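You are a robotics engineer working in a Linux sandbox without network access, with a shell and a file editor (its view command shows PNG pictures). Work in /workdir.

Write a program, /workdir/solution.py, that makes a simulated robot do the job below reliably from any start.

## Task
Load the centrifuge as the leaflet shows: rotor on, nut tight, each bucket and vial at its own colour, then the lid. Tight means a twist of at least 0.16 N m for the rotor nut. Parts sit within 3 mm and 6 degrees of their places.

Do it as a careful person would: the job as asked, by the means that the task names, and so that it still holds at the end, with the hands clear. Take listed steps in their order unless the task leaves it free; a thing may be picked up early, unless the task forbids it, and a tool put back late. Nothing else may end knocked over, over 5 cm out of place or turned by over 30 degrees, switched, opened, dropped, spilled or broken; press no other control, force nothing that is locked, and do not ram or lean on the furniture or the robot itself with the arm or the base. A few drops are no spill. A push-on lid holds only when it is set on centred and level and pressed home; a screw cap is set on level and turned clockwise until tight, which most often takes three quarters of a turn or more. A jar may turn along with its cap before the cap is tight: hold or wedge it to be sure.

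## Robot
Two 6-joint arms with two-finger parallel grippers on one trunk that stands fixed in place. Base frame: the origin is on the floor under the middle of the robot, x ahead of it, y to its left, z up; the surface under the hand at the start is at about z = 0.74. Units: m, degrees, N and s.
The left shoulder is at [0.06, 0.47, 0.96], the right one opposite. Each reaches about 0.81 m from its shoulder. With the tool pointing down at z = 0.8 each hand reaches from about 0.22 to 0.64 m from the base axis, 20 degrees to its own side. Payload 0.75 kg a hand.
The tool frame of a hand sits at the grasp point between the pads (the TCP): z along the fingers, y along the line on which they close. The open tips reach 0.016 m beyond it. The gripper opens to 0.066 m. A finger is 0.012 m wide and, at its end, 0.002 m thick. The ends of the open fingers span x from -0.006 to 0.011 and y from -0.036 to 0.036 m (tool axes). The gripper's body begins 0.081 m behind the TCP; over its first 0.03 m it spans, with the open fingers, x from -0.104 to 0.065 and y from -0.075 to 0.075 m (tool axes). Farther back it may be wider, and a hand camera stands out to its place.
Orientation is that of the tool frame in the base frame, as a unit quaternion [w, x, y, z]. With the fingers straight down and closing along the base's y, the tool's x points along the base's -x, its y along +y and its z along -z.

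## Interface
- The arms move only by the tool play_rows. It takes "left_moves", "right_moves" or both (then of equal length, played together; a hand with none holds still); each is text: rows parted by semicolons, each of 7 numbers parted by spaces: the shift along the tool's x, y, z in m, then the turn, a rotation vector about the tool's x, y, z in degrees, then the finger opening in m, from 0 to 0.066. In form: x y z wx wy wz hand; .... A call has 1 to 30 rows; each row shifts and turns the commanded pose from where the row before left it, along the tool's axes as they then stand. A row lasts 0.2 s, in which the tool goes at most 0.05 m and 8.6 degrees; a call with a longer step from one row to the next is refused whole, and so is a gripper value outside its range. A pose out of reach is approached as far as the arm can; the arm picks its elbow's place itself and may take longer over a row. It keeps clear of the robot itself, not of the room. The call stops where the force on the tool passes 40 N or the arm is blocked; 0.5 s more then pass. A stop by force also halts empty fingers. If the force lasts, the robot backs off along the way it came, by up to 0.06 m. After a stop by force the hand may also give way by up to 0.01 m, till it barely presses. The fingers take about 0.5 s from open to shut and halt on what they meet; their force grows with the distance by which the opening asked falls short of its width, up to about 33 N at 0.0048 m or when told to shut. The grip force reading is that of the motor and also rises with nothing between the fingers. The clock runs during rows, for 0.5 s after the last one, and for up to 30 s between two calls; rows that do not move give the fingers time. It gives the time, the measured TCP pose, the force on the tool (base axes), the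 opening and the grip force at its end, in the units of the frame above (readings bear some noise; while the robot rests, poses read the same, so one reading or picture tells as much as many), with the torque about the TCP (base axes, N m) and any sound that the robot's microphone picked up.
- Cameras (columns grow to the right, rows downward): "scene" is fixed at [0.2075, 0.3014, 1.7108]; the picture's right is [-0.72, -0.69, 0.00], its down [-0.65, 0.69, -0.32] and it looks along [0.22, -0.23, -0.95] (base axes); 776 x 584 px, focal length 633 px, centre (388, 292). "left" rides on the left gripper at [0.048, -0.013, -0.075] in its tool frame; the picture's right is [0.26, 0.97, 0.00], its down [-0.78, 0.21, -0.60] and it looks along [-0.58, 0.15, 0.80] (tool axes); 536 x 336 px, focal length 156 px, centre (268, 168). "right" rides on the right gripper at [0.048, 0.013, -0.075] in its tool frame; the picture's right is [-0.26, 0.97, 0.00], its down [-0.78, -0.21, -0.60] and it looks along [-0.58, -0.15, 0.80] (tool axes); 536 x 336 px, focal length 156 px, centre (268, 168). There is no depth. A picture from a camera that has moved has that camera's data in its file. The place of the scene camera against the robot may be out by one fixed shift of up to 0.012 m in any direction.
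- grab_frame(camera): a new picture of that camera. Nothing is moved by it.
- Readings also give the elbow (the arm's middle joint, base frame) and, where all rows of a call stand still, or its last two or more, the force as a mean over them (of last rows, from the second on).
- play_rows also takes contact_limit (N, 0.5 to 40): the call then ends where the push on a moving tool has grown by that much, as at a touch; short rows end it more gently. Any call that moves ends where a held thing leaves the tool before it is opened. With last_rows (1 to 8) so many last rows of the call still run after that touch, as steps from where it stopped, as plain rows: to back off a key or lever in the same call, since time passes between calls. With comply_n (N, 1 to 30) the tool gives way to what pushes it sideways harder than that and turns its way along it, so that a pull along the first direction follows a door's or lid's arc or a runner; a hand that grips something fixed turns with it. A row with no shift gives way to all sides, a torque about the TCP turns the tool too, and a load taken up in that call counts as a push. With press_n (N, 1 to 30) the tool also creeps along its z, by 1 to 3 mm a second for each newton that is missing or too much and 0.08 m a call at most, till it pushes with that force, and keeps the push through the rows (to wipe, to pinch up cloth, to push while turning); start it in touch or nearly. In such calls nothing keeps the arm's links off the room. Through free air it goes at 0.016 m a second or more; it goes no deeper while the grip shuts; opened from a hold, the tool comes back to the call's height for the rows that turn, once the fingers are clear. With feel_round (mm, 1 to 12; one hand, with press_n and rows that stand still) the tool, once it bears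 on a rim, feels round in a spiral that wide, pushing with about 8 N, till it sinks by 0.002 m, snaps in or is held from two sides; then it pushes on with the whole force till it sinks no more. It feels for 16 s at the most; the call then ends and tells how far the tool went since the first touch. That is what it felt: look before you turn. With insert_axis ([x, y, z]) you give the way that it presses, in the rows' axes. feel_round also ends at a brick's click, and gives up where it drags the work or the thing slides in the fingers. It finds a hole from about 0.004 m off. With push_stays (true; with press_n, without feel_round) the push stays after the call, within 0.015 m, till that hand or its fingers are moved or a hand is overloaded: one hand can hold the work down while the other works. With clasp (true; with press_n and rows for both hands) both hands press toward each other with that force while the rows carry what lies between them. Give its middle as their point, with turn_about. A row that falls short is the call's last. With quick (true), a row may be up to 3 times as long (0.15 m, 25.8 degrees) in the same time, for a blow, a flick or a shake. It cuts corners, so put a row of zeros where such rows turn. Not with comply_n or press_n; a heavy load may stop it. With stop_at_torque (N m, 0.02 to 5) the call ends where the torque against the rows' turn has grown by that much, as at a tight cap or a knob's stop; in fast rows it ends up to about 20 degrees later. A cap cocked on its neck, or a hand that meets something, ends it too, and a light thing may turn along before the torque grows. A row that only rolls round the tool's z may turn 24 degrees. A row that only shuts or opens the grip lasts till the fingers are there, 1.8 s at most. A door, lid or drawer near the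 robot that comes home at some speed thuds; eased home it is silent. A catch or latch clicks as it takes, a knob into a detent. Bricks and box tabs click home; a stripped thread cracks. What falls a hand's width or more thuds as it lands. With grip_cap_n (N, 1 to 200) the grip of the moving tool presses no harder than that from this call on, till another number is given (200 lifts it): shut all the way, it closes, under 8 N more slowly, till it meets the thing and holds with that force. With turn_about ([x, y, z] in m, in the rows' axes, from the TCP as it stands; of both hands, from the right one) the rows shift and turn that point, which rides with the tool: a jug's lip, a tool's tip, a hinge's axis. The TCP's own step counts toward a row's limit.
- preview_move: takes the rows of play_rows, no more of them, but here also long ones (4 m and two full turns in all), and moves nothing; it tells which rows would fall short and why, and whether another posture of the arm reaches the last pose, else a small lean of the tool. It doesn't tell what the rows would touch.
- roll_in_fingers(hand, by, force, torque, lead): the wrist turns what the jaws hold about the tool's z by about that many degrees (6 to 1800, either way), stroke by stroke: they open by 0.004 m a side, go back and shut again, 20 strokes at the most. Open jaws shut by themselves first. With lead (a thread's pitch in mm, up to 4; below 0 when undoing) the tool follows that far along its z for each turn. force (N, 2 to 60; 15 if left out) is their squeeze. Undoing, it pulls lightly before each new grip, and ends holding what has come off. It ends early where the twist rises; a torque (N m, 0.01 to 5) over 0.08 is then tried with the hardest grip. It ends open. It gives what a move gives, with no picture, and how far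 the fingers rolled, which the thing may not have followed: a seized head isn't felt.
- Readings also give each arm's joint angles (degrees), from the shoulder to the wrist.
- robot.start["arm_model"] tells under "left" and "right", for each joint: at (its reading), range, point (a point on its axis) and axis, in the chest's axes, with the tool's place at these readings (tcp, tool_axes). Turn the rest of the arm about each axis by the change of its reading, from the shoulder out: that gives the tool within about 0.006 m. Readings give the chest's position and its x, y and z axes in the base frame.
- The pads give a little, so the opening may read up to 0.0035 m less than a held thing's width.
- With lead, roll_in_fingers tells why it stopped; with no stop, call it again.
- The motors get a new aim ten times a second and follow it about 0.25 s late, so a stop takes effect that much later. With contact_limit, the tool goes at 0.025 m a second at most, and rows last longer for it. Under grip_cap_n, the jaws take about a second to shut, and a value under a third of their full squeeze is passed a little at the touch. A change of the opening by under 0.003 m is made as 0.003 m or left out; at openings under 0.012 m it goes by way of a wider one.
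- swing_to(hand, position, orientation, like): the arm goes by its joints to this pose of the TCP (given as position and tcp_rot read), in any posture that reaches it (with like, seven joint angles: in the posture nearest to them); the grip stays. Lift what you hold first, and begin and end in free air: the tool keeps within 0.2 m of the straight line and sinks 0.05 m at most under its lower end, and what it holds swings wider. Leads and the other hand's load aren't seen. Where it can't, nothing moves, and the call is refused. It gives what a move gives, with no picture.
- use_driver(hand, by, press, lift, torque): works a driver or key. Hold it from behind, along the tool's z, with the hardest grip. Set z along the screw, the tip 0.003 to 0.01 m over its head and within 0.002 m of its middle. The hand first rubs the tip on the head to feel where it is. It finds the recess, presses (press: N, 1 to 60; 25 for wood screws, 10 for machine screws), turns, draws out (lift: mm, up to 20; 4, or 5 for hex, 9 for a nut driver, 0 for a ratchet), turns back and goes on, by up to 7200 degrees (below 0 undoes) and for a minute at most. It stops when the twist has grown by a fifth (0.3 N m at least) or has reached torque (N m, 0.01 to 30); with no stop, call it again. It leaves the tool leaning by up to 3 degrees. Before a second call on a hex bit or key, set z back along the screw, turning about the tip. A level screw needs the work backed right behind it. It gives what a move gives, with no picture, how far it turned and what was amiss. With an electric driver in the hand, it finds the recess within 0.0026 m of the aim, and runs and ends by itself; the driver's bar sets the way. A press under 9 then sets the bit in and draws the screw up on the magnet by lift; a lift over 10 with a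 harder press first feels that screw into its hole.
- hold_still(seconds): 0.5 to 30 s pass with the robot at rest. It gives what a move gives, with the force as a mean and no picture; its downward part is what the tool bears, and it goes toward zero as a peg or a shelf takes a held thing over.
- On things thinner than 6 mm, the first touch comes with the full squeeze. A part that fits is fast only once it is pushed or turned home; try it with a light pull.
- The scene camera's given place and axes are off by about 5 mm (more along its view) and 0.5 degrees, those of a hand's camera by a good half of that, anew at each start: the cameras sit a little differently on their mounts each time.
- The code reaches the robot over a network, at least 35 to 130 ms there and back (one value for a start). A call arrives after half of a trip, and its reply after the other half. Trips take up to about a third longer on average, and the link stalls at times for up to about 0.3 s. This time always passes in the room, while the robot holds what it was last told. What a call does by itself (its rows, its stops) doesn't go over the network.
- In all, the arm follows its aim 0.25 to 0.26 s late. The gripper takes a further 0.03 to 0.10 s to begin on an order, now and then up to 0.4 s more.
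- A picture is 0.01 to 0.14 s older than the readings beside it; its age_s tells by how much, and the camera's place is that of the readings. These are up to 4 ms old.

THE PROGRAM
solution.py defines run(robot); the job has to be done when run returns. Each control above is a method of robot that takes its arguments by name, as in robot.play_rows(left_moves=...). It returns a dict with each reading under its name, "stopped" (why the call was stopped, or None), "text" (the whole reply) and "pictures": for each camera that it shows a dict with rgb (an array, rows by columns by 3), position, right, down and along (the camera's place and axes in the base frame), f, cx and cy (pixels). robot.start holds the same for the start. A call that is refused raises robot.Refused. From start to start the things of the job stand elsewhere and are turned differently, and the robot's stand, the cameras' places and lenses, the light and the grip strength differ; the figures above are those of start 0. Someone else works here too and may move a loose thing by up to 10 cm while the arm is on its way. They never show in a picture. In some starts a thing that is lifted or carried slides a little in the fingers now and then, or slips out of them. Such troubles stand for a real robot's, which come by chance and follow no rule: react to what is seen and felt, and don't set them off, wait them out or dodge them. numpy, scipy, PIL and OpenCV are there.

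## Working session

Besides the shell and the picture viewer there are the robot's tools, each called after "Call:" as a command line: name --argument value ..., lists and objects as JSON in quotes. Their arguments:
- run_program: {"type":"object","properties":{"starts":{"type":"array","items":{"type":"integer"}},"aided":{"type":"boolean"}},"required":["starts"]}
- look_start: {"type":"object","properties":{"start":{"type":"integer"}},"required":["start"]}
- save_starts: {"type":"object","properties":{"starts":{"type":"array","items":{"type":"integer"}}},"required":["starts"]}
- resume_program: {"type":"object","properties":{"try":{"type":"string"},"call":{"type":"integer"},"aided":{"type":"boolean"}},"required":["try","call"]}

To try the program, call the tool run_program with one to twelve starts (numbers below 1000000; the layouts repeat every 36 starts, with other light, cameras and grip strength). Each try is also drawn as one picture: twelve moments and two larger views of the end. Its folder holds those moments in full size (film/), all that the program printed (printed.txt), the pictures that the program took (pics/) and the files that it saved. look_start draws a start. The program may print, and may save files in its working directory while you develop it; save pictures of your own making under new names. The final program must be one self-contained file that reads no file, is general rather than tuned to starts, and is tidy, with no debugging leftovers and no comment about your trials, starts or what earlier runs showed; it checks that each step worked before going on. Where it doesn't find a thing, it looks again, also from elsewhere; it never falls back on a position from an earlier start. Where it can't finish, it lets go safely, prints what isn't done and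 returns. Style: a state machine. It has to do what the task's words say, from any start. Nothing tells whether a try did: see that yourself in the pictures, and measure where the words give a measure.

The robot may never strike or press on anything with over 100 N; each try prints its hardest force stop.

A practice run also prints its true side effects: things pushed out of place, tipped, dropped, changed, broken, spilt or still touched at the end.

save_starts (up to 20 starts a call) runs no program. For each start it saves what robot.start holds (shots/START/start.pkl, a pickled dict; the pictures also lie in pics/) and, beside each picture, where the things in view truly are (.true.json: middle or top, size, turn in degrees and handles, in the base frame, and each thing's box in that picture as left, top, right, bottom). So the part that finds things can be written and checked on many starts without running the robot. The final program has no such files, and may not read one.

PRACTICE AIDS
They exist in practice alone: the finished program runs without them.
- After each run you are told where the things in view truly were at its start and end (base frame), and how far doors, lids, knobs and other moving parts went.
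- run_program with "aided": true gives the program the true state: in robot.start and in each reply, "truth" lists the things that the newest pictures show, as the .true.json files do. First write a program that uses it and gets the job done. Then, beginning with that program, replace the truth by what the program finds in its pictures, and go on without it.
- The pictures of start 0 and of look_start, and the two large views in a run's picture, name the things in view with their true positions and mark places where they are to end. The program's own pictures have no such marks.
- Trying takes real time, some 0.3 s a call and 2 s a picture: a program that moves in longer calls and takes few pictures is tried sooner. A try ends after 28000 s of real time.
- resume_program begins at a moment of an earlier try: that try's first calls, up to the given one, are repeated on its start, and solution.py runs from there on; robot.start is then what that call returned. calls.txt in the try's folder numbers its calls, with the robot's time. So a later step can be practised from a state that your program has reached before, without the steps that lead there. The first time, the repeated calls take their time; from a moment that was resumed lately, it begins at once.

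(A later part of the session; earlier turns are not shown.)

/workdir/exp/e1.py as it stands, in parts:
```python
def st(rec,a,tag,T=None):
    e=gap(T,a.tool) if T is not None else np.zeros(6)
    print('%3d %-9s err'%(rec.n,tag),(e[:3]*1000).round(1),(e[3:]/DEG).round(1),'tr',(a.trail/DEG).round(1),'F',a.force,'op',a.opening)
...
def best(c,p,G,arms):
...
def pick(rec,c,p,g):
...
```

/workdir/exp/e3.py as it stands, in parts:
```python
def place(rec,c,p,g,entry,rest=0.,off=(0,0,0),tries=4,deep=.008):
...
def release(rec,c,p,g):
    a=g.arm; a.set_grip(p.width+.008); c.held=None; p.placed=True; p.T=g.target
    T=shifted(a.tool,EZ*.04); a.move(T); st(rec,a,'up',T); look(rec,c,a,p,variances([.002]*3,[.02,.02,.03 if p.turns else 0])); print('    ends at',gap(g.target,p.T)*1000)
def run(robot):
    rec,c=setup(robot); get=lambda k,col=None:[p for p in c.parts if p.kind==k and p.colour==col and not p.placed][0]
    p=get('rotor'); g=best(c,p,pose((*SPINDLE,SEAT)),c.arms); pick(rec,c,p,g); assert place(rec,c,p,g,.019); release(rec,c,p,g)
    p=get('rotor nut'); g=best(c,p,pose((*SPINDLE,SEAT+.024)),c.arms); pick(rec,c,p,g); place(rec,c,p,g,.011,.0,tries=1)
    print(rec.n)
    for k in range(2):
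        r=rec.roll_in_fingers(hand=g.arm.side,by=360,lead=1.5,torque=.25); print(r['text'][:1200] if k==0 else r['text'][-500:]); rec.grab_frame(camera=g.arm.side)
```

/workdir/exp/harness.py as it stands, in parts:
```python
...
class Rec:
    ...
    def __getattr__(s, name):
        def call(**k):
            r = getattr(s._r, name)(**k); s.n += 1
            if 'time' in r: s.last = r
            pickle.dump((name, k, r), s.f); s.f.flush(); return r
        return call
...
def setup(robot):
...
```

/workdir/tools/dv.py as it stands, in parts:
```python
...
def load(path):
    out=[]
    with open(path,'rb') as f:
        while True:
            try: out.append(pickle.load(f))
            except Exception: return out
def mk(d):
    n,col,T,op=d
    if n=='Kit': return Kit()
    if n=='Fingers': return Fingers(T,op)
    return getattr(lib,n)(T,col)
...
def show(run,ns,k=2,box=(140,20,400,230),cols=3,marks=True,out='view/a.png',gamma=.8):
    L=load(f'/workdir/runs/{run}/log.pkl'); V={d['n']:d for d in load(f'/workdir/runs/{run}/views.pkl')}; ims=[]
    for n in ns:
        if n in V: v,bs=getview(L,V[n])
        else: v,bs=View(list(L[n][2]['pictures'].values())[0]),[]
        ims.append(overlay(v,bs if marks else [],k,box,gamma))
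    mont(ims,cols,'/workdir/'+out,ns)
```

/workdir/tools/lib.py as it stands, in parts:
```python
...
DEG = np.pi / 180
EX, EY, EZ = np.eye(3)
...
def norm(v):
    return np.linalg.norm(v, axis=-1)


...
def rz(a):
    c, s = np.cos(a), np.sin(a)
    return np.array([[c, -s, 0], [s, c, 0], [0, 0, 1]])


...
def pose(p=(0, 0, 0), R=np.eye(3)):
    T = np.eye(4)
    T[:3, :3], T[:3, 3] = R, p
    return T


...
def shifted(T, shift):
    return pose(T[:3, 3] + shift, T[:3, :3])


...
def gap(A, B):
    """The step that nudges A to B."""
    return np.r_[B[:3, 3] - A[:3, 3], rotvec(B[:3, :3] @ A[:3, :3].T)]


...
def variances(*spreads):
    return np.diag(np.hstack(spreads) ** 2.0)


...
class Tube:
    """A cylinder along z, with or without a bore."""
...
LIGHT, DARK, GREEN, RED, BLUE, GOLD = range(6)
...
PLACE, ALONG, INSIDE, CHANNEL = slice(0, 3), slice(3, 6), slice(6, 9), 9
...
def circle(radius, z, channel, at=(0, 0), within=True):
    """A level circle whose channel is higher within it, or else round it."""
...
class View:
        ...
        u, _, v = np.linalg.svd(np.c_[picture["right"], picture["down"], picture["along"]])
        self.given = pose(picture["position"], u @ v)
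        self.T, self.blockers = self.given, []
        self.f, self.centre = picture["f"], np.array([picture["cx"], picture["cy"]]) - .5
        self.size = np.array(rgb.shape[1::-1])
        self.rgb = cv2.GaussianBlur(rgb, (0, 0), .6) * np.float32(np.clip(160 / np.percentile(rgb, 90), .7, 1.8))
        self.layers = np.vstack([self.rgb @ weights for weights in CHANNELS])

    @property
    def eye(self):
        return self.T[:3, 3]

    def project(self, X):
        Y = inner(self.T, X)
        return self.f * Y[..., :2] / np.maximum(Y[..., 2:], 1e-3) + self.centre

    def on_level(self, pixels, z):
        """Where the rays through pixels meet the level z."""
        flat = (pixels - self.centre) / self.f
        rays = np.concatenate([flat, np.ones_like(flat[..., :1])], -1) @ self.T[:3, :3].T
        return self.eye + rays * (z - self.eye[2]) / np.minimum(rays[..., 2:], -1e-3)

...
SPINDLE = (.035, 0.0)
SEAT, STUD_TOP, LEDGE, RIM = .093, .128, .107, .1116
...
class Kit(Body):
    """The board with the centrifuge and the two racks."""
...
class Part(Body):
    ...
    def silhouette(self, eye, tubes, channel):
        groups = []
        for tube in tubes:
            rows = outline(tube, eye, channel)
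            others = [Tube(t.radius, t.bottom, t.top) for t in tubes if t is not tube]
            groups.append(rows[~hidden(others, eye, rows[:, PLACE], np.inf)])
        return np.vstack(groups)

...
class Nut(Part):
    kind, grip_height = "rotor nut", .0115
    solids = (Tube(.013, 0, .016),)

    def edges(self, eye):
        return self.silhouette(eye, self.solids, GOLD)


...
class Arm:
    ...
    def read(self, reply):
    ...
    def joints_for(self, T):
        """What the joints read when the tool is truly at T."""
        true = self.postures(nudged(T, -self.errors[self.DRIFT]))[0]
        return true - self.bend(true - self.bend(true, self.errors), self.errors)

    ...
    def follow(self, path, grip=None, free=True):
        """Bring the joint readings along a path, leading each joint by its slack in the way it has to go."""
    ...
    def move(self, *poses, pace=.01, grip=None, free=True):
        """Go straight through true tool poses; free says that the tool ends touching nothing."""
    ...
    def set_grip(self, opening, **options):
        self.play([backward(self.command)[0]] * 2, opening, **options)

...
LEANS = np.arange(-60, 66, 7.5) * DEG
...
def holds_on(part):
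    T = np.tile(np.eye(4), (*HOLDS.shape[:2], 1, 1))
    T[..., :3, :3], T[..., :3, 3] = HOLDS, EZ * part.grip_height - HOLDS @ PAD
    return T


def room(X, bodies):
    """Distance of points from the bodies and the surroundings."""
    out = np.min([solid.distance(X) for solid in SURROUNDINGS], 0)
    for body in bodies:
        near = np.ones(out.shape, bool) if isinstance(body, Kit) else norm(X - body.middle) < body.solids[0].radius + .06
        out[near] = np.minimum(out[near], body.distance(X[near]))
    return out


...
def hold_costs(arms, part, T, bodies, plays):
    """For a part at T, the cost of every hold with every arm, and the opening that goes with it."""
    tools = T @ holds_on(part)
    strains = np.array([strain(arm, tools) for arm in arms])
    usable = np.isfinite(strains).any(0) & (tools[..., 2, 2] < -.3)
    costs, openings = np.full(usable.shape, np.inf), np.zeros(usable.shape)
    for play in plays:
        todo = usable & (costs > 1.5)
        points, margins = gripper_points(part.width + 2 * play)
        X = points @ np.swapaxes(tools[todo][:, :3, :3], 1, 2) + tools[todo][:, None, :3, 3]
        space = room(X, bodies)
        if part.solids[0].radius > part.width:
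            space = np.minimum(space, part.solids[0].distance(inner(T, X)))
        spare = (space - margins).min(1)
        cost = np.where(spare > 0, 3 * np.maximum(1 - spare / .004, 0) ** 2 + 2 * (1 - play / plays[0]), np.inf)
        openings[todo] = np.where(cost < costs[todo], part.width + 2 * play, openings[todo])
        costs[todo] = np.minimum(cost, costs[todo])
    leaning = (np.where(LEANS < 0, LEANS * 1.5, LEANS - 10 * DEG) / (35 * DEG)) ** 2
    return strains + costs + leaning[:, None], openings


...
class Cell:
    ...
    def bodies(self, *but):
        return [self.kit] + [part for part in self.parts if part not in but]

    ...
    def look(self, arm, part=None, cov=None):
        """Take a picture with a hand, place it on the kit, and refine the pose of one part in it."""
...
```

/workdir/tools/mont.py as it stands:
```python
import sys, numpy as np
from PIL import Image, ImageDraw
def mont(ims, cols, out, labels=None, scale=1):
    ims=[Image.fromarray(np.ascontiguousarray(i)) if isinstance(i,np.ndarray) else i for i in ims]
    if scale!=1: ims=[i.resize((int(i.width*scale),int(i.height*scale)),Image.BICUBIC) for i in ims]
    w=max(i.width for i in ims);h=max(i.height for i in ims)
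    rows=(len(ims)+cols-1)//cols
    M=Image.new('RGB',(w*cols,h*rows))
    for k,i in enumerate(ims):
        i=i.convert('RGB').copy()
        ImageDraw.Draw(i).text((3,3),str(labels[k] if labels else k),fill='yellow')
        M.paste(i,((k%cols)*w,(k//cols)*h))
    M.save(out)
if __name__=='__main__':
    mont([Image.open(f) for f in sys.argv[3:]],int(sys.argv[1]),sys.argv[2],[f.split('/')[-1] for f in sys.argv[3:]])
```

```bash
cd /workdir && python - <<'E'
import re
p='src/40_parts.py'; s=open(p).read()
s=s.replace('''    @property
    def middle(self):''','''    @property
    def radius(self):
        return max(tube.radius for tube in self.solids)

    @property
    def middle(self):''')
s=s.replace('''    solids = (Tube(.013, 0, .016),)

    def edges(self, eye):
        return self.silhouette(eye, self.solids, GOLD)''','''    solids = (Tube(.0085, 0, .005), Tube(.013, .005, .016))

    def edges(self, eye):
        rows = [self.silhouette(eye, self.solids[1:], GOLD)]
        if eye[2] > self.height:
            rim = circle(.0128, self.height, LIGHT)
            rows += [rim[((eye - rim[:, PLACE]) * rim[:, INSIDE]).sum(1) < 0], circle(.0033, self.height, DARK)]
        return np.vstack(rows)''')
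open(p,'w').write(s)
p='src/60_plan.py'; s=open(p).read()
s=s.replace('body.solids[0].radius + .06','body.radius + .06').replace('if part.solids[0].radius > part.width','if part.radius > part.width')
open(p,'w').write(s)
E
cat > build.py <<'E'
"""build.py [lib] [--ck runs/X/ck_N.pkl] [extra.py ...] : joins src/*.py into solution.py (with experiments appended) and lib.py"""
import glob,sys,base64,zlib
src=''.join(open(f).read() for f in sorted(glob.glob('/workdir/src/*.py')))
open('/workdir/tools/lib.py','w').write(src)
a=sys.argv[1:]
if a[:1]==['lib']: sys.exit()
ck=None
if '--ck' in a:
    i=a.index('--ck'); ck=base64.b64encode(zlib.compress(open(a[i+1],'rb').read())).decode(); del a[i:i+2]
if a: src+='\n\nCK=%r\n'%ck
for f in a: src+='\n\n'+open(f).read()
open('/workdir/solution.py','w').write(src)
E
cat >> exp/harness.py <<'E'
import io,base64,zlib
def ck(rec,obj):
    class P(pickle.Pickler):
        def persistent_id(s,o):
            if o is rec: return 'robot'
            if isinstance(o,type) and o.__module__==Kit.__module__: return 'cls:'+o.__name__
    with open('ck_%d.pkl'%rec.n,'wb') as f: P(f).dump((rec.n,obj))
    print('CHECKPOINT',rec.n)
def unck(robot):
    rec=Rec(robot)
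    class U(pickle.Unpickler):
        def persistent_load(s,i): return rec if i=='robot' else globals()[i[4:]]
    rec.n,obj=U(io.BytesIO(zlib.decompress(base64.b64decode(CK)))).load(); rec.n0=rec.n
    return rec,obj
E
python - <<'E'
p='/workdir/exp/harness.py'; s=open(p).read()
s=s.replace("pickle.dump((name, k, r), s.f)","pickle.dump((name, k, r, s.n), s.f)")
open(p,'w').write(s)
p='/workdir/tools/dv.py'; s=open(p).read()
s=s.replace('''def mk(d):''','''def loadlog(run):
    L=load(f'/workdir/runs/{run}/log.pkl'); return {(e[3] if len(e)>3 else i):e for i,e in enumerate(L)}
def mk(d):''').replace("L=load(f'/workdir/runs/{run}/log.pkl'); V=","L=loadlog(run); V=")
open(p,'w').write(s)
p='/workdir/exp/e3.py'; s=open(p).read()
s=s[:s.index('def run(robot)')]
open(p,'w').write(s)
E
cat > exp/e4.py <<'E'
def get(c,k,col=None): return [p for p in c.parts if p.kind==k and p.colour==col and not p.placed][0]
def strokes(rec,c,p,g,n,cap,pitch=.0015):
    a=g.arm; base=pose((*SPINDLE,p.T[2,3]))
    cost=hold_costs([a],p,base,c.bodies(p),(.004,))[0][0]
    ok=cost<8; i=np.argmax(ok.sum(1)-abs(LEANS)*6); print('arc',ok.sum(1),LEANS[i]/DEG)
    mid=np.argmin(cost[i]); lo=hi=0
    while ok[i,(mid+hi+1)%36] and hi<6: hi+=1
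    while ok[i,(mid+lo-1)%36] and lo>-6: lo-=1
    H=holds_on(p)[i,mid]; print(lo,hi)
    at=lambda k,dz=0:pose((*SPINDLE,p.T[2,3]+dz),rz(k*10*DEG))@H
    if c.held:
        a.set_grip(.034); c.held=None; a.move(shifted(a.tool,EZ*.02)); a.move(at(lo,.02))
        look(rec,c,a,p,variances([.001,.001,.003],[0,0,0])); print('nut',(p.T[:3,3]-[*SPINDLE,SEAT+.024])*1000)
    for s in range(n):
        a.move(*[at(k) for k in np.linspace(lo,hi,4)[1:]]); st(rec,a,'back',at(hi))
        look(rec,c,a,p,variances([.0005,.0005,.001],[0,0,0]))
        if norm(gap(at(hi),a.tool)[:3])>.002: a.move(at(hi)); st(rec,a,'fix',at(hi))
        a.set_grip(0,grip_cap_n=cap); t0=a.tool; q0=a.torque
        path=[]
        for k in np.arange(hi,lo-.1,-.5): path.append(a.joints_for(at(k,-(hi-k)/36*pitch)))
        a.follow(path+path[-1:],free=False); st(rec,a,'turn',at(lo)); q1=a.torque
        ff=rec.last[a.side+'_finger_force']; snd=[l for l in rec.last['text'].split('\n') if 'sound' in l or 'heard' in l]
        turned_=gap(t0,a.tool)[5]/DEG
        a.set_grip(.034); look(rec,c,a,p,variances([.0005,.0005,.001],[0,0,0]))
        print('STROKE',s,'turn %.1f'%turned_,'tq',q0,q1,'ff',ff,snd,'nut',(p.T[:3,3]-[*SPINDLE,SEAT+.024])*1000)
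        if s%3==2: ck(rec,(c,p,g))
def run(robot):
    if CK: rec,(c,p,g)=unck(robot)
    else:
        rec,c=setup(robot)
        p=get(c,'rotor'); g=best(c,p,pose((*SPINDLE,SEAT)),c.arms); pick(rec,c,p,g); assert place(rec,c,p,g,.019); release(rec,c,p,g); ck(rec,(c,p,g))
        p=get(c,'rotor nut'); g=best(c,p,pose((*SPINDLE,SEAT+.024)),c.arms); pick(rec,c,p,g); place(rec,c,p,g,.011,.002,tries=2); ck(rec,(c,p,g))
    strokes(rec,c,p,g,12,8)
E
python build.py exp/harness.py exp/e1.py exp/e3.py exp/e4.py
```

```text
(no output)
```

Call:
run_program --starts '[7,10]' --aided true

```text
start 7: the program ran to its end; ended at 292 s after 159 calls; force stops 0; side effects: none; picture: runs/010_start7/film.png
truly, at the start (base frame, m): white centrifuge middle [0.467, 0.05, 0.814], turned -90.0 degrees; rotor middle [0.564, -0.171, 0.762], turned -138.0 degrees; red bucket middle [0.415, -0.11, 0.773], turned 90.0 degrees; red vial middle [0.383, 0.198, 0.78], turned 90.0 degrees; red bucket middle [0.29, -0.233, 0.773], turned 130.0 degrees; red vial middle [0.273, 0.203, 0.77], turned 4.0 degrees; blue bucket middle [0.365, -0.205, 0.773], turned 149.0 degrees; blue vial middle [0.309, 0.244, 0.78], turned -160.0 degrees; blue bucket middle [0.326, -0.064, 0.773], turned -100.0 degrees; blue vial middle [0.39, 0.299, 0.78], turned 106.0 degrees; centrifuge lid middle [0.545, 0.288, 0.778], turned -60.0 degrees; rotor nut middle [0.304, 0.365, 0.748], turned 115.0 degrees; green kit board middle [0.445, 0.05, 0.758], turned -90.0 degrees; sample label middle [0.536, -0.335, 0.815], turned -90.0 degrees; label feeder middle [0.571, -0.335, 0.777], turned -90.0 degrees
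truly, at the end (base frame, m): white centrifuge middle [0.467, 0.05, 0.814], turned -90.0 degrees; rotor middle [0.48, 0.05, 0.854], turned -90.0 degrees; red bucket middle [0.415, -0.11, 0.773], turned 90.0 degrees; red vial middle [0.383, 0.198, 0.78], turned 90.0 degrees; red bucket middle [0.29, -0.233, 0.773], turned 130.0 degrees; red vial middle [0.273, 0.203, 0.77], turned 4.0 degrees; blue bucket middle [0.365, -0.205, 0.773], turned 149.0 degrees; blue vial middle [0.309, 0.244, 0.78], turned -160.0 degrees; blue bucket middle [0.326, -0.064, 0.773], turned -100.0 degrees; blue vial middle [0.39, 0.299, 0.78], turned 106.0 degrees; centrifuge lid middle [0.545, 0.288, 0.778], turned -60.0 degrees; rotor nut middle [0.48, 0.05, 0.877], turned 44.0 degrees; green kit board middle [0.445, 0.05, 0.758], turned -90.0 degrees; brown mailer left front ear middle [0.318, -0.505, 0.741], turned to -0.0 degrees (shut 90.0, open 0.0); centrifuge leaflet middle [0.806, 0.08, 0.873], turned -85.0 degrees; brown mailer left wall top middle [0.415, -0.465, 0.741], turned to 0.0 degrees (shut 90.0, open 0.0)
truly, parts that move: brown mailer left front ear turns from 90 (shut) to 0 (open) degrees: -0 at the start, -0 to -0 on the way, -0 at the end; brown mailer left wall top turns from 90 (shut) to 0 (open) degrees: 0 at the start, 0 to 0 on the way, 0 at the end; brown mailer left inner wall turns from 90 (shut) to 0 (open) degrees: 0 at the start, 0 to 0 on the way, 0 at the end; brown mailer left outer wall turns from 90 (shut) to 0 (open) degrees: 0 at the start, 0 to 0 on the way, 0 at the end
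    err [ 0.8  1.  -0.9] [-0.3  0.1 -0.4] tr [-0.1  0.6  0.2  0.8  0.1 -0.1] F [-10.4  14.   -0.7] op 0.0338
134  look 609/731 d[ 0.3 -0.1 -0.3][-0.1  0.2  0.1] sd[0.1 0.1 0.1] part 68/93 [0.4 0.  1.4] -0.0
135 fix       err [-0.6 -0.4 -0.3] [0.1 0.1 0.3] tr [-0.2  0.9 -0.3  0.8  0.6 -0.2] F [-9.3 13.6 -0.2] op 0.0338
137 turn      err [ 0.3  1.  -0.1] [ 0.1 -0.4  0.2] tr [-0.2  0.9 -0.3  0.8  0.6 -0.2] F [-14.8  10.3  -1.5] op 0.0248
139  look 521/647 d[-0.4  0.3  0.1][ 0.3 -0.1  0. ] sd[0.2 0.1 0.2] part 50/92 [-0.4  0.1 -1.7] 0.0
STROKE 8 turn -120.1 tq [-0.17 -0.06 -0.12] [-0.09 -0.25  0.1 ] ff 7.0 [] nut [-0.44 -1.14  2.56]
CHECKPOINT 139
140 back      err [ 0.4 -0.  -0.6] [-0.1 -0.  -0.1] tr [-0.2  0.9 -0.2  0.9  0.5 -0.2] F [-9.8 13.   0.1] op 0.0338
141  look 608/734 d[ 0.2 -0.4 -0.3][-0.1  0.2  0. ] sd[0.1 0.1 0.1] part 65/93 [0.4 0.  1.4] -0.0
142 fix       err [-0.5 -0.7  1.2] [-0.1  0.  -0.1] tr [-0.3  0.8 -0.3  0.8  0.6 -0.1] F [  9.1 -11.2  -2.6] op 0.0338
144 turn      err [0.2 1.2 0.5] [-0.1  0.   0.3] tr [-0.3  0.8 -0.3  0.8  0.6 -0.1] F [-14.1   9.2  -0.1] op 0.0248
146  look 527/650 d[-0.3 -0.   0.1][ 0.2 -0.1  0. ] sd[0.2 0.1 0.2] part 53/92 [-0.4  0.1 -1.6] 0.0
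STROKE 9 turn -119.9 tq [-0.13 -0.2  -0.15] [ 0.   -0.29  0.14] ff 7.4 [] nut [-0.42 -1.05  2.39]
147 back      err [ 0.6  0.7 -1.7] [-0.2 -0.1 -0. ] tr [-0.2  0.7  0.3  0.9  0.1 -0.3] F [-7.6 11.4 -0.9] op 0.0338
148  look 598/720 d[ 0.2 -0.1 -0.1][-0.   0.2  0.1] sd[0.1 0.1 0.1] part 63/93 [ 0.4 -0.   1.2] -0.0
149 fix       err [ 0.1 -0.1  1.2] [-0.  -0.   0.2] tr [-0.2  0.8 -0.1  0.8  0.4 -0.4] F [-8.5 12.8 -0.5] op 0.0338
151 turn      err [-0.2 -0.4  1.7] [-0.2 -0.3 -0.2] tr [-0.2  0.8 -0.1  0.8  0.4 -0.4] F [-12.9   8.9  -0.7] op 0.0248
153  look 520/652 d[-0.2  0.2  0.3][ 0.2 -0.2 -0. ] sd[0.2 0.1 0.2] part 52/93 [-0.4  0.  -1.5] 0.0
STROKE 10 turn -120.5 tq [-0.18 -0.15 -0.13] [-0.04 -0.32  0.12] ff 6.4 [] nut [-0.46 -1.03  2.11]
154 back      err [-0.6  0.1  0. ] [-0.2  0.  -0.3] tr [-0.2  0.4  0.5  0.9 -0.  -0.3] F [-9.9 13.3 -0.2] op 0.0337
155  look 595/733 d[ 0.  -0.3 -0.4][-0.1  0.2  0. ] sd[0.1 0.1 0.1] part 65/92 [ 0.5 -0.1  1.2] -0.0
157 turn      err [ 0.1 -0.1 -1.7] [-0.2 -0.  -0.2] tr [-0.2  0.4  0.5  0.9 -0.  -0.3] F [-15.    8.5  -3.4] op 0.0248
159  look 520/643 d[-0.3  0.1  0.2][ 0.1 -0.1  0.1] sd[0.2 0.1 0.2] part 47/92 [ 0.2 -0.  -1. ] 0.0
STROKE 11 turn -120.2 tq [-0.18 -0.07 -0.11] [-0.02 -0.3   0.18] ff 5.8 [] nut [ 0.17 -1.21  2.33]
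CHECKPOINT 159

start 10: the program ran to its end; ended at 230 s after 132 calls; force stops 0; side effects: none; picture: runs/010_start10/film.png
truly, at the start (base frame, m): white centrifuge middle [0.522, -0.006, 0.814], turned -89.0 degrees; rotor middle [0.599, -0.229, 0.762], turned -105.0 degrees; red bucket middle [0.472, -0.166, 0.773], turned 91.0 degrees; red vial middle [0.432, 0.118, 0.78], turned 111.0 degrees; red bucket middle [0.394, -0.288, 0.773], turned -57.0 degrees; red vial middle [0.385, 0.14, 0.78], turned 91.0 degrees; blue bucket middle [0.447, -0.283, 0.773], turned 21.0 degrees; blue vial middle [0.326, 0.203, 0.77], turned 71.0 degrees; blue bucket middle [0.38, -0.193, 0.773], turned 147.0 degrees; blue vial middle [0.442, 0.237, 0.78], turned 110.0 degrees; centrifuge lid middle [0.569, 0.244, 0.778], turned 170.0 degrees; rotor nut middle [0.321, 0.285, 0.748], turned 174.0 degrees; green kit board middle [0.5, -0.006, 0.758], turned -89.0 degrees; green lead middle [0.639, 0.395, 0.743]; sample label middle [0.586, -0.385, 0.815], turned -90.0 degrees
truly, at the end (base frame, m): white centrifuge middle [0.522, -0.006, 0.814], turned -89.0 degrees; rotor middle [0.534, -0.006, 0.854], turned -89.0 degrees; red bucket middle [0.472, -0.166, 0.773], turned 91.0 degrees; red vial middle [0.432, 0.118, 0.78], turned 111.0 degrees; red bucket middle [0.394, -0.288, 0.773], turned -57.0 degrees; red vial middle [0.385, 0.14, 0.78], turned 91.0 degrees; blue bucket middle [0.447, -0.283, 0.773], turned 21.0 degrees; blue vial middle [0.326, 0.203, 0.77], turned 71.0 degrees; blue bucket middle [0.38, -0.193, 0.773], turned 147.0 degrees; blue vial middle [0.442, 0.237, 0.78], turned 110.0 degrees; centrifuge lid middle [0.569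, 0.244, 0.778], turned 170.0 degrees; rotor nut middle [0.535, -0.006, 0.877], turned -51.0 degrees; green kit board middle [0.5, -0.006, 0.758], turned -89.0 degrees; brown mailer left front ear middle [0.368, -0.555, 0.741], turned to -0.0 degrees (shut 90.0, open 0.0); centrifuge leaflet middle [0.861, -0.113, 0.873], turned -99.0 degrees; brown mailer left inner wall middle [0.465, -0.481, 0.741], turned to 0.0 degrees (shut 90.0, open 0.0)
truly, parts that move: brown mailer left front ear turns from 90 (shut) to 0 (open) degrees: -0 at the start, -0 to -0 on the way, -0 at the end; brown mailer left inner wall turns from 90 (shut) to 0 (open) degrees: 0 at the start, 0 to 0 on the way, 0 at the end; brown mailer left wall top turns from 90 (shut) to 0 (open) degrees: 0 at the start, 0 to 0 on the way, 0 at the end; brown mailer left outer wall turns from 90 (shut) to 0 (open) degrees: 0 at the start, 0 to 0 on the way, 0 at the end; brown mailer left back ear turns from 90 (shut) to 0 (open) degrees: 0 at the start, 0 to 0 on the way, 0 at the end
part 59/83 [ 0.  -0.   0.1] -0.0
106 turn      err [-0.7  1.2  0.4] [ 0.8 -0.7  0.6] tr [-0.1  1.3 -0.4 -0.4  0.9  0.2] F [-14.1   7.6   3.1] op 0.0248
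108  look 477/646 d[ 0.  -0.6  0. ][ 0.2 -0.  -0. ] sd[0.1 0.1 0.1] part 59/78 [-0.   0.1 -0.4] 0.0
STROKE 7 turn -89.9 tq [0.02 0.17 0.08] [-0.14 -0.09  0.26] ff 8.3 [] nut [-0.89 -0.02  4.36]
109 back      err [-0.4  0.5  0. ] [-0.3 -0.1 -0.4] tr [ 0.   0.8  0.6 -0.1  0.1 -0.2] F [-9.3 14.7  0.6] op 0.0337
110  look 463/629 d[0.  0.3 0. ][-0.1  0.1 -0.1] sd[0.1 0.1 0.1] part 54/82 [-0.  -0.   0.2] -0.0
112 turn      err [-0.8  0.3 -0. ] [ 0.6 -0.7 -0.4] tr [ 0.   0.8  0.6 -0.1  0.1 -0.2] F [-12.6   7.8   0. ] op 0.0248
114  look 470/634 d[ 0.2 -0.3 -0.1][ 0.2 -0.1 -0. ] sd[0.1 0.1 0.1] part 58/82 [-0.   0.1 -0.4] -0.0
STROKE 8 turn -90.1 tq [-0.03 -0.14 -0.18] [-0.06 -0.19  0.2 ] ff 8.2 [] nut [-0.92  0.    4.16]
CHECKPOINT 114
115 back      err [-0.5  0.4  1.1] [ 0.1 -0.1  0.3] tr [-0.1  0.9  0.3  0.   0.6 -0.2] F [-8.2 14.2  0.7] op 0.034
116  look 462/635 d[-0.1  0.2 -0.1][-0.1  0.2 -0.1] sd[0.1 0.1 0.1] part 56/83 [-0.   0.3  0.2] -0.0
118 turn      err [-0.6 -0.2  0.4] [ 0.5 -0.7  0.1] tr [-0.1  0.9  0.3  0.   0.6 -0.2] F [-15.5   9.5   1.5] op 0.0248
120  look 478/639 d[ 0.1 -0.2  0.1][ 0.2  0.  -0.1] sd[0.1 0.1 0.1] part 66/80 [-0.1  0.  -0.4] -0.0
STROKE 9 turn -90.3 tq [-0.11 -0.18 -0.22] [-0.17 -0.07  0.27] ff 8.0 [] nut [-1.    0.36  3.96]
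121 back      err [-0.4 -0.2 -0.2] [-0.2  0.1 -0.1] tr [-0.1  0.7  0.5 -0.1  0.4 -0.1] F [-9.5 14.4  1.8] op 0.034
122  look 467/633 d[ 0.1  0.3 -0. ][-0.1  0.1 -0.1] sd[0.1 0.1 0.1] part 55/82 [-0.   0.1  0.1] -0.0
124 turn      err [-0.7 -0.4  0.2] [ 0.5 -0.8 -0. ] tr [-0.1  0.7  0.5 -0.1  0.4 -0.1] F [-14.4   9.3   2.4] op 0.0251
126  look 482/639 d[-0.2 -0.5  0.1][ 0.2 -0.1 -0.1] sd[0.1 0.1 0.1] part 63/76 [ 0.1  0.  -0.4] 0.0
STROKE 10 turn -90.0 tq [-0.07  0.13 -0.1 ] [-0.08 -0.13  0.23] ff 8.6 [] nut [-0.92  0.45  3.66]
127 back      err [0.9 0.6 0.1] [-0.3  0.1  0.3] tr [ 0.   0.8  0.3 -0.3  0.5 -0.1] F [-8.3 13.   1.4] op 0.034
128  look 463/624 d[-0.1  0.3 -0. ][-0.   0.1 -0.2] sd[0.1 0.1 0.2] part 59/83 [-0.1  0.   0.1] -0.0
130 turn      err [-0.7 -0.3 -0.6] [ 0.8 -0.7  0. ] tr [ 0.   0.8  0.3 -0.3  0.5 -0.1] F [-13.2   7.3   2.1] op 0.0251
132  look 473/645 d[-0.2 -0.2  0. ][ 0.2 -0.  -0.1] sd[0.1 0.1 0.1] part 59/81 [-0.1  0.1 -0.3] 0.0
STROKE 11 turn -90.2 tq [0.17 0.18 0.25] [-0.23 -0.14  0.24] ff 8.0 [] nut [-1.13  0.52  3.46]
CHECKPOINT 132
```

```bash
cd /workdir && for s in 7 10; do grep -E "STROKE|##|arc|part at|ends at|^nut|CHECK" runs/010_start$s/printed.txt | cut -c1-200; done; python -c "
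import sys; sys.path.insert(0,'tools')
from dv import *
show('010_start7',[134,139,155,159],k=5,box=(200,90,340,200),cols=2)
"
```

```text
## rotor right lean 29.999999999999996 cost 1.7
    part at [ 0.25  0.34 18.55] 0.2027509585469392
    part at [ 0.95  1.26 21.34] 5.3887157006946
    part at [ 0.39  0.44 15.71] 0.4907365727327786
    part at [-0.46 -0.43 10.91] 0.22561498044654518
    part at [-0.55 -0.46  1.92  0.19 -2.16  2.63]
    ends at [-0.45 -0.47  0.02  0.94 -2.87 -0.09]
CHECKPOINT 54
## rotor nut left lean 14.999999999999998 cost 1.8
    part at [ 1.98 -2.17  5.66] 0.9672053481593825
    part at [  2.37  -2.25   3.78 -15.26 -18.85   2.24]
CHECKPOINT 77
arc [ 2 14 16 15 14 13 12  7  0  6 13 14 16 16 16 14 14] 29.999999999999996
nut [ 0.29 -3.04  4.13]
STROKE 0 turn -120.6 tq [-0.17 -0.21 -0.13] [-0.03 -0.29  0.15] ff 6.9 [] nut [-0.11 -2.38  4.53]
STROKE 1 turn -120.6 tq [-0.23 -0.07 -0.15] [-0.01 -0.32  0.13] ff 7.5 [] nut [-0.42 -1.54  4.63]
STROKE 2 turn -120.8 tq [-0.18 -0.11 -0.16] [-0.06 -0.29  0.16] ff 6.8 [] nut [-0.52 -1.2   4.39]
CHECKPOINT 101
STROKE 3 turn -119.6 tq [0.19 0.   0.04] [-0.01 -0.25  0.13] ff 6.6 [] nut [-0.06 -1.02  4.89]
STROKE 4 turn -120.3 tq [-0.02  0.12  0.02] [-0.07 -0.18  0.16] ff 6.7 [] nut [-0.39 -1.05  3.95]
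STROKE 5 turn -119.9 tq [ 0.05 -0.08 -0.04] [ 0.02 -0.29  0.14] ff 7.5 [] nut [-0.4  -1.1   3.69]
CHECKPOINT 120
STROKE 6 turn -119.5 tq [-0.21 -0.12 -0.13] [-0.02 -0.29  0.13] ff 7.3 [] nut [-0.42 -1.15  3.22]
STROKE 7 turn -120.2 tq [ 0.05 -0.1  -0.03] [-0.04 -0.24  0.14] ff 7.3 [] nut [-0.44 -1.23  2.88]
STROKE 8 turn -120.1 tq [-0.17 -0.06 -0.12] [-0.09 -0.25  0.1 ] ff 7.0 [] nut [-0.44 -1.14  2.56]
CHECKPOINT 139
STROKE 9 turn -119.9 tq [-0.13 -0.2  -0.15] [ 0.   -0.29  0.14] ff 7.4 [] nut [-0.42 -1.05  2.39]
STROKE 10 turn -120.5 tq [-0.18 -0.15 -0.13] [-0.04 -0.32  0.12] ff 6.4 [] nut [-0.46 -1.03  2.11]
STROKE 11 turn -120.2 tq [-0.18 -0.07 -0.11] [-0.02 -0.3   0.18] ff 5.8 [] nut [ 0.17 -1.21  2.33]
CHECKPOINT 159
## rotor right lean 29.999999999999996 cost 1.4
    part at [-0.31 -0.44 13.34] 0.14286961007607055
    part at [-0.48 -0.25  1.23 -0.16 -6.15  4.52]
    ends at [-0.89 -0.19  0.26  0.65 -3.76  1.17]
CHECKPOINT 30
## rotor nut left lean 37.5 cost 3.5
    part at [ 1.17 -1.07  6.46] 0.5509487494902763
    part at [ 1.08 -1.04  5.6   2.4  -0.52  1.09]
CHECKPOINT 54
arc [ 0  8 10  8  5  0  0  0  0  0  0  0  6  9 10 11 10] 52.5
nut [-0.39 -1.04  5.85]
STROKE 0 turn -89.5 tq [ 0.04 -0.12  0.  ] [-0.05 -0.12  0.26] ff 8.1 [] nut [-0.59 -0.93  5.99]
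STROKE 1 turn -89.8 tq [ 0.1  -0.08  0.11] [-0.15 -0.1   0.26] ff 7.9 [] nut [-0.67 -0.88  5.73]
STROKE 2 turn -89.9 tq [-0.03  0.21  0.11] [-0.11 -0.09  0.26] ff 9.6 [] nut [-0.72 -0.8   5.57]
CHECKPOINT 78
STROKE 3 turn -90.3 tq [-0.14 -0.17 -0.26] [-0.11 -0.12  0.28] ff 8.3 [] nut [-0.96 -0.34  5.37]
STROKE 4 turn -89.8 tq [-0.12 -0.15 -0.22] [-0.17 -0.09  0.26] ff 7.6 [] nut [-0.93 -0.15  5.11]
STROKE 5 turn -89.9 tq [-0.27  0.11 -0.17] [-0.16 -0.17  0.28] ff 8.1 [] nut [-0.88 -0.14  4.93]
CHECKPOINT 96
STROKE 6 turn -90.3 tq [0.17 0.19 0.19] [-0.19 -0.13  0.26] ff 8.2 [] nut [-0.86 -0.09  4.66]
STROKE 7 turn -89.9 tq [0.02 0.17 0.08] [-0.14 -0.09  0.26] ff 8.3 [] nut [-0.89 -0.02  4.36]
STROKE 8 turn -90.1 tq [-0.03 -0.14 -0.18] [-0.06 -0.19  0.2 ] ff 8.2 [] nut [-0.92  0.    4.16]
CHECKPOINT 114
STROKE 9 turn -90.3 tq [-0.11 -0.18 -0.22] [-0.17 -0.07  0.27] ff 8.0 [] nut [-1.    0.36  3.96]
STROKE 10 turn -90.0 tq [-0.07  0.13 -0.1 ] [-0.08 -0.13  0.23] ff 8.6 [] nut [-0.92  0.45  3.66]
STROKE 11 turn -90.2 tq [0.17 0.18 0.25] [-0.23 -0.14  0.24] ff 8.0 [] nut [-1.13  0.52  3.46]
CHECKPOINT 132
```

View /workdir/view/a.png

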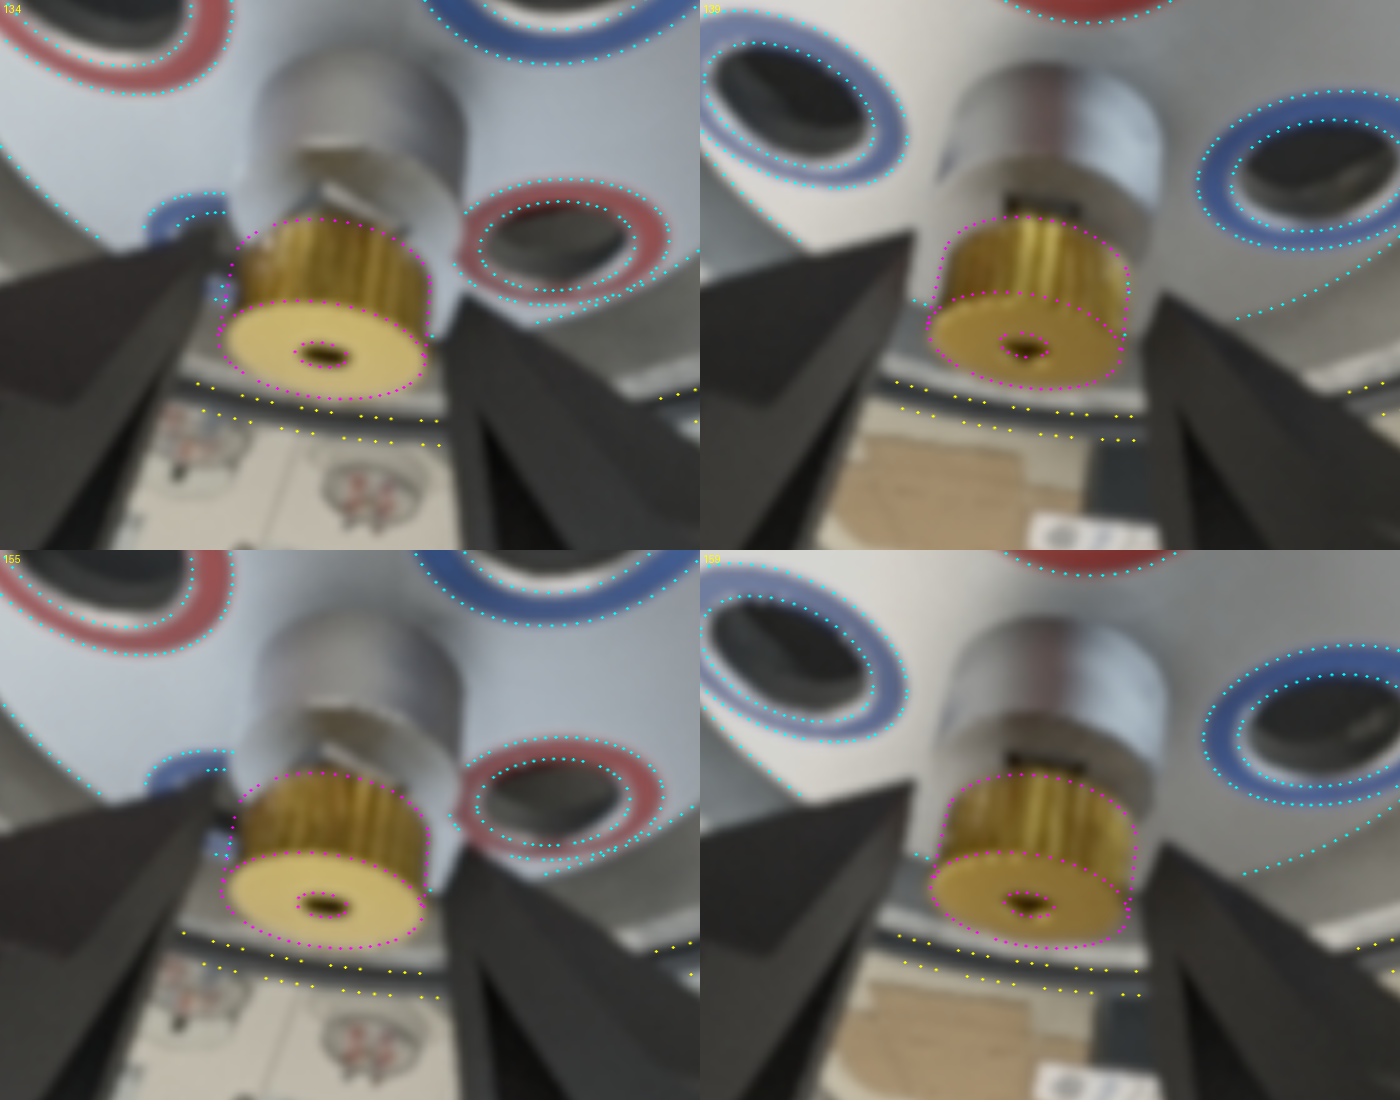

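```bash
cd /workdir && sed -i 's/Tube(.013, .005, .016))/Tube(.0126, .005, .016))/; s/circle(.0128, self.height, LIGHT)/circle(.0124, self.height, LIGHT)/; s/circle(.0033, self.height, DARK)/circle(.0028, self.height, DARK)/' src/40_parts.py && python - <<'E'
p='/workdir/exp/e4.py'; s=open(p).read()
s=s.replace("strokes(rec,c,p,g,12,8)","strokes(rec,c,p,g,[8]*9+[12,12,16,16,24,24,200,200,200])").replace("def strokes(rec,c,p,g,n,cap,pitch=.0015)","def strokes(rec,c,p,g,caps,pitch=.001)").replace("for s in range(n):","for s,cap in enumerate(caps):")
s=s.replace("snd=[l for l in rec.last['text'].split('\\n') if 'sound' in l or 'heard' in l]","snd=[(k,v) for k,v in rec.last.items() if not k.startswith(('left','right','chest')) and k not in('text','pictures','truth','time')]")
open(p,'w').write(s)
E
python build.py --ck runs/010_start7/ck_159.pkl exp/harness.py exp/e1.py exp/e3.py exp/e4.py
```

```text
(no output)
```

Call:
resume_program --try "010_start7" --call 159 --aided true

```text
start 7: the program ran to its end; ended at 579 s after 110 calls; force stops 0; side effects: none; picture: runs/011_start7/film.png
truly, at the start (base frame, m): white centrifuge middle [0.467, 0.05, 0.814], turned -90.0 degrees; rotor middle [0.564, -0.171, 0.762], turned -138.0 degrees; red bucket middle [0.415, -0.11, 0.773], turned 90.0 degrees; red vial middle [0.383, 0.198, 0.78], turned 90.0 degrees; red bucket middle [0.29, -0.233, 0.773], turned 130.0 degrees; red vial middle [0.273, 0.203, 0.77], turned 4.0 degrees; blue bucket middle [0.365, -0.205, 0.773], turned 149.0 degrees; blue vial middle [0.309, 0.244, 0.78], turned -160.0 degrees; blue bucket middle [0.326, -0.064, 0.773], turned -100.0 degrees; blue vial middle [0.39, 0.299, 0.78], turned 106.0 degrees; centrifuge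 lid middle [0.545, 0.288, 0.778], turned -60.0 degrees; rotor nut middle [0.304, 0.365, 0.748], turned 115.0 degrees; green kit board middle [0.445, 0.05, 0.758], turned -90.0 degrees; sample label middle [0.536, -0.335, 0.815], turned -90.0 degrees; label feeder middle [0.571, -0.335, 0.777], turned -90.0 degrees
truly, at the end (base frame, m): white centrifuge middle [0.467, 0.05, 0.814], turned -90.0 degrees; rotor middle [0.48, 0.051, 0.854], turned -90.0 degrees; red bucket middle [0.415, -0.11, 0.773], turned 90.0 degrees; red vial middle [0.383, 0.198, 0.78], turned 90.0 degrees; red bucket middle [0.29, -0.233, 0.773], turned 130.0 degrees; red vial middle [0.273, 0.203, 0.77], turned 4.0 degrees; blue bucket middle [0.365, -0.205, 0.773], turned 149.0 degrees; blue vial middle [0.309, 0.244, 0.78], turned -160.0 degrees; blue bucket middle [0.326, -0.064, 0.773], turned -100.0 degrees; blue vial middle [0.39, 0.299, 0.78], turned 106.0 degrees; centrifuge lid middle [0.545, 0.288, 0.778], turned -60.0 degrees; rotor nut middle [0.48, 0.05, 0.874], turned -113.0 degrees; green kit board middle [0.445, 0.05, 0.758], turned -90.0 degrees; brown mailer left front ear middle [0.318, -0.505, 0.741], turned to -0.0 degrees (shut 90.0, open 0.0); centrifuge leaflet middle [0.806, 0.08, 0.873], turned -85.0 degrees; brown mailer left wall top middle [0.415, -0.465, 0.741], turned to 0.0 degrees (shut 90.0, open 0.0)
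truly, parts that move: brown mailer left front ear turns from 90 (shut) to 0 (open) degrees: -0 at the start, -0 to -0 on the way, -0 at the end; brown mailer left wall top turns from 90 (shut) to 0 (open) degrees: 0 at the start, 0 to 0 on the way, 0 at the end; brown mailer left inner wall turns from 90 (shut) to 0 (open) degrees: 0 at the start, 0 to 0 on the way, 0 at the end; brown mailer left outer wall turns from 90 (shut) to 0 (open) degrees: 0 at the start, 0 to 0 on the way, 0 at the end
 ff 25.2 [('stopped', None)] nut [-0.84 -0.48 -0.28]
244 back      err [-0.3 -1.2  0.7] [-0.1  0.2 -0.2] tr [-0.1  0.7  0.1  0.6  0.3  0. ] F [-9.6 14.  -0.3] op 0.0344
245  look 606/723 d[-0.1 -0.2 -0. ][ 0.1 -0.  -0. ] sd[0.1 0.1 0.1] part 83/88 [ 0.1 -0.1  0.6] 0.0
247 turn      err [-1.  -3.8 -0. ] [0.2 0.7 0.7] tr [-0.1  0.7  0.1  0.6  0.3  0. ] F [-14.5   7.8  -0.1] op 0.0243
249  look 500/651 d[-0.6  0.1  0. ][-0.1 -0.1  0.1] sd[0.2 0.1 0.2] part 74/90 [-0.1  0.1 -0.5] -0.0
STROKE 14 turn -119.5 tq [-0.29 -0.16 -0.27] [-0.06 -0.32  0.37] ff 24.6 [('stopped', None)] nut [-0.84 -0.44 -0.22]
CHECKPOINT 249
250 back      err [ 2.1 -0.1  0.3] [0.3 0.2 0.2] tr [-0.   1.4 -1.4  0.5  1.3  0.4] F [-9.9 13.2 -0.8] op 0.0342
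251  look 593/723 d[-0.1 -0.3 -0.3][ 0.  0. -0.] sd[0.1 0.1 0.1] part 82/90 [ 0.  -0.   0.6] 0.0
252 fix       err [-1.4  0.5 -3.3] [ 0.1 -0.   0. ] tr [-0.1  1.3 -0.5  0.7  0.7 -0.1] F [ 12.4 -16.7  -2. ] op 0.0342
254 turn      err [-0.8 -0.3 -0.3] [0.3 0.5 0.9] tr [-0.1  1.3 -0.5  0.7  0.7 -0.1] F [-14.7   8.7  -0.1] op 0.0243
256  look 503/648 d[-0.4 -0.1  0.1][-0.1  0.   0. ] sd[0.2 0.1 0.2] part 66/84 [ 0.1  0.1 -0.3] -0.0
STROKE 15 turn -118.9 tq [ 0.13 -0.08 -0.01] [ 0.03 -0.3   0.43] ff 25.1 [('stopped', None)] nut [-0.7  -0.39  0.04]
257 back      err [0.8 0.5 3.6] [-0.3 -0.2  0. ] tr [-0.   0.7 -0.1  0.7  0.5 -0.2] F [-9.6 14.2 -0.3] op 0.0344
258  look 604/746 d[ 0.2 -0.6 -0.4][0.1 0.1 0.1] sd[0.1 0.1 0.1] part 79/90 [ 0.2 -0.4  0.3] 0.0
259 fix       err [-0.2 -0.6 -1.1] [-0.   0.  -0.1] tr [-0.1  0.8 -0.1  0.7  0.3 -0.2] F [ 1.7 -2.1  2.9] op 0.0344
261 turn      err [-0.5 -0.6 -0.7] [0.4 0.4 1.1] tr [-0.1  0.8 -0.1  0.7  0.3 -0.2] F [-13.8   8.6  -3.1] op 0.0243
263  look 518/651 d[-0.4 -0.2  0.2][-0.1 -0.1 -0. ] sd[0.2 0.1 0.2] part 66/89 [-0.1  0.  -0.5] -0.0
STROKE 16 turn -118.8 tq [-0.31  0.04 -0.16] [ 0.01 -0.27  0.39] ff 25.2 [('stopped', None)] nut [-0.6  -0.78 -0.17]
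264 back      err [0.4 0.2 1.4] [0.3 0.3 0.1] tr [-0.1  1.2 -1.   0.5  1.2  0.3] F [-9.6 13.5 -0.6] op 0.0344
265  look 600/726 d[ 0.3 -0.7 -0.1][0.1 0.1 0. ] sd[0.1 0.1 0.1] part 78/89 [ 0.2 -0.2  0.4] 0.0
267 turn      err [-0.5 -1.1  0.5] [-0.1  0.4  1.6] tr [-0.1  1.2 -1.   0.5  1.2  0.3] F [-13.3   7.   -1.1] op 0.0243
269  look 495/643 d[-0.4 -0.1  0.1][ 0.  -0.1  0.1] sd[0.2 0.1 0.2] part 75/89 [-0.1 -0.  -0.4] -0.0
STROKE 17 turn -118.6 tq [-0.23 -0.09 -0.12] [-0.11 -0.25  0.4 ] ff 24.8 [('stopped', None)] nut [-0.46 -0.95 -0.16]
CHECKPOINT 269
```

```bash
cd /workdir && grep -E "STROKE|##|arc|part at|ends at|^nut|CHECK" runs/011_start7/printed.txt | cut -c1-200; grep -iE "crack|click|sound|heard" runs/011_start7/printed.txt | head; python -c "
import sys; sys.path.insert(0,'tools')
from dv import *
L=loadlog('011_start7')
print(L[267][2]['text']); print([t for t in (L[269][2]['truth']) if 'nut' in t['name']])
import collections
c=collections.Counter(l.split(':')[0] for e in L.values() for l in e[2].get('text','').split('\n')); print(c)
"
```

```text
arc [ 2 13 16 15 14 13 12  6  0  6 13 14 16 16 16 14 13] 29.999999999999996
STROKE 0 turn -120.3 tq [-0.24 -0.17 -0.13] [ 0.02 -0.29  0.13] ff 7.3 [('stopped', None)] nut [-0.08 -0.81  1.73]
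STROKE 1 turn -120.2 tq [-0.22 -0.13 -0.14] [-0.07 -0.21  0.14] ff 7.4 [('stopped', None)] nut [-0.23 -0.51  1.71]
STROKE 2 turn -120.2 tq [-0.22 -0.18 -0.14] [ 0.01 -0.25  0.19] ff 7.7 [('stopped', None)] nut [-0.39 -0.46  1.3 ]
CHECKPOINT 177
STROKE 3 turn -120.4 tq [-0.12 -0.07 -0.05] [-0.03 -0.33  0.13] ff 7.2 [('stopped', None)] nut [-0.69 -0.48  0.93]
STROKE 4 turn -120.2 tq [0.14 0.03 0.05] [ 0.01 -0.26  0.15] ff 6.8 [('stopped', None)] nut [-0.68 -0.32  0.58]
STROKE 5 turn -120.1 tq [-0.2  -0.08 -0.1 ] [-0.03 -0.29  0.15] ff 6.5 [('stopped', None)] nut [-0.7  -0.34  0.32]
CHECKPOINT 195
STROKE 6 turn -120.3 tq [-0.08  0.01 -0.02] [ 0.02 -0.29  0.14] ff 7.4 [('stopped', None)] nut [-0.7  -0.5   0.03]
STROKE 7 turn -119.8 tq [0.18 0.03 0.06] [-0.04 -0.28  0.13] ff 7.0 [('stopped', None)] nut [-0.81 -0.25 -0.11]
STROKE 8 turn -120.5 tq [-0.22 -0.14 -0.09] [-0.03 -0.29  0.16] ff 7.5 [('stopped', None)] nut [-0.81 -0.25 -0.19]
CHECKPOINT 213
STROKE 9 turn -119.8 tq [-0.27 -0.12 -0.19] [-0.01 -0.32  0.27] ff 13.4 [('stopped', None)] nut [-0.83 -0.4  -0.24]
STROKE 10 turn -119.3 tq [0.15 0.29 0.06] [ 0.01 -0.29  0.25] ff 11.5 [('stopped', None)] nut [-0.87 -0.22 -0.18]
STROKE 11 turn -119.5 tq [-0.16 -0.06 -0.11] [-0.03 -0.36  0.33] ff 14.7 [('stopped', None)] nut [-0.84 -0.33 -0.21]
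CHECKPOINT 231
STROKE 12 turn -118.9 tq [ 0.15 -0.01  0.09] [ 0.02 -0.34  0.33] ff 14.0 [('stopped', None)] nut [-0.81 -0.32 -0.27]
STROKE 13 turn -119.5 tq [-0.2  -0.16 -0.16] [ 0.   -0.32  0.38] ff 25.2 [('stopped', None)] nut [-0.84 -0.48 -0.28]
STROKE 14 turn -119.5 tq [-0.29 -0.16 -0.27] [-0.06 -0.32  0.37] ff 24.6 [('stopped', None)] nut [-0.84 -0.44 -0.22]
CHECKPOINT 249
STROKE 15 turn -118.9 tq [ 0.13 -0.08 -0.01] [ 0.03 -0.3   0.43] ff 25.1 [('stopped', None)] nut [-0.7  -0.39  0.04]
STROKE 16 turn -118.8 tq [-0.31  0.04 -0.16] [ 0.01 -0.27  0.39] ff 25.2 [('stopped', None)] nut [-0.6  -0.78 -0.17]
STROKE 17 turn -118.6 tq [-0.23 -0.09 -0.12] [-0.11 -0.25  0.4 ] ff 24.8 [('stopped', None)] nut [-0.46 -0.95 -0.16]
CHECKPOINT 269
time: 577.1
left_position: [0.4831, 0.0557, 0.8903]
left_tcp_rot: [0.158, 0.732, 0.625, -0.22]
left_ft_force: [-13.3, 7.0, -1.1]
left_ft_torque: [-0.11, -0.25, 0.4]
left_opening: 0.0243
left_finger_force: 24.8
left_joint angles: [35.0, 45.1, 0.0, 58.2, 31.7, 67.8, -73.9]
left_elbow: [0.269, 0.324, 1.1298]
right_position: [0.3014, -0.4564, 1.0585]
right_tcp_rot: [0.009, 0.007, 1.0, 0.005]
right_ft_force: [-0.5, 0.2, 0.7]
right_ft_torque: [0.03, -0.03, -0.01]
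right_opening: 0.04
right_finger_force: 0.1
right_joint angles: [2.8, -22.9, 0.0, 113.2, 0.5, 88.8, 3.5]
right_elbow: [-0.002, -0.4732, 1.2602]
left joints allow a turn about the tool's z of: [100.0, -250.0]
chest position: [-0.0, -0.0, 0.96]
chest axes: [[1.0, 0.0, 0.0], [0.0, 1.0, 0.0], [0.0, 0.0, 1.0]]
[{'name': 'rotor nut', 'centre': [0.48, 0.05, 0.874], 'size': [0.026, 0.026, 0.016], 'yaw': -113.0, 'tilt': 0, 'foot_top_z': [0.866, 0.882]}]
Counter({'time': 74, 'left_position': 74, 'left_tcp_rot': 74, 'left_ft_force': 74, 'left_ft_torque': 74, 'left_opening': 74, 'left_finger_force': 74, 'left_joint angles': 74, 'left_elbow': 74, 'right_position': 74, 'right_tcp_rot': 74, 'right_ft_force': 74, 'right_ft_torque': 74, 'right_opening': 74, 'right_finger_force': 74, 'right_joint angles': 74, 'right_elbow': 74, "left joints allow a turn about the tool's z of": 74, 'chest position': 74, 'chest axes': 74, 'taken': 37, 'left_mean force': 36, 'right_mean force': 36})
```

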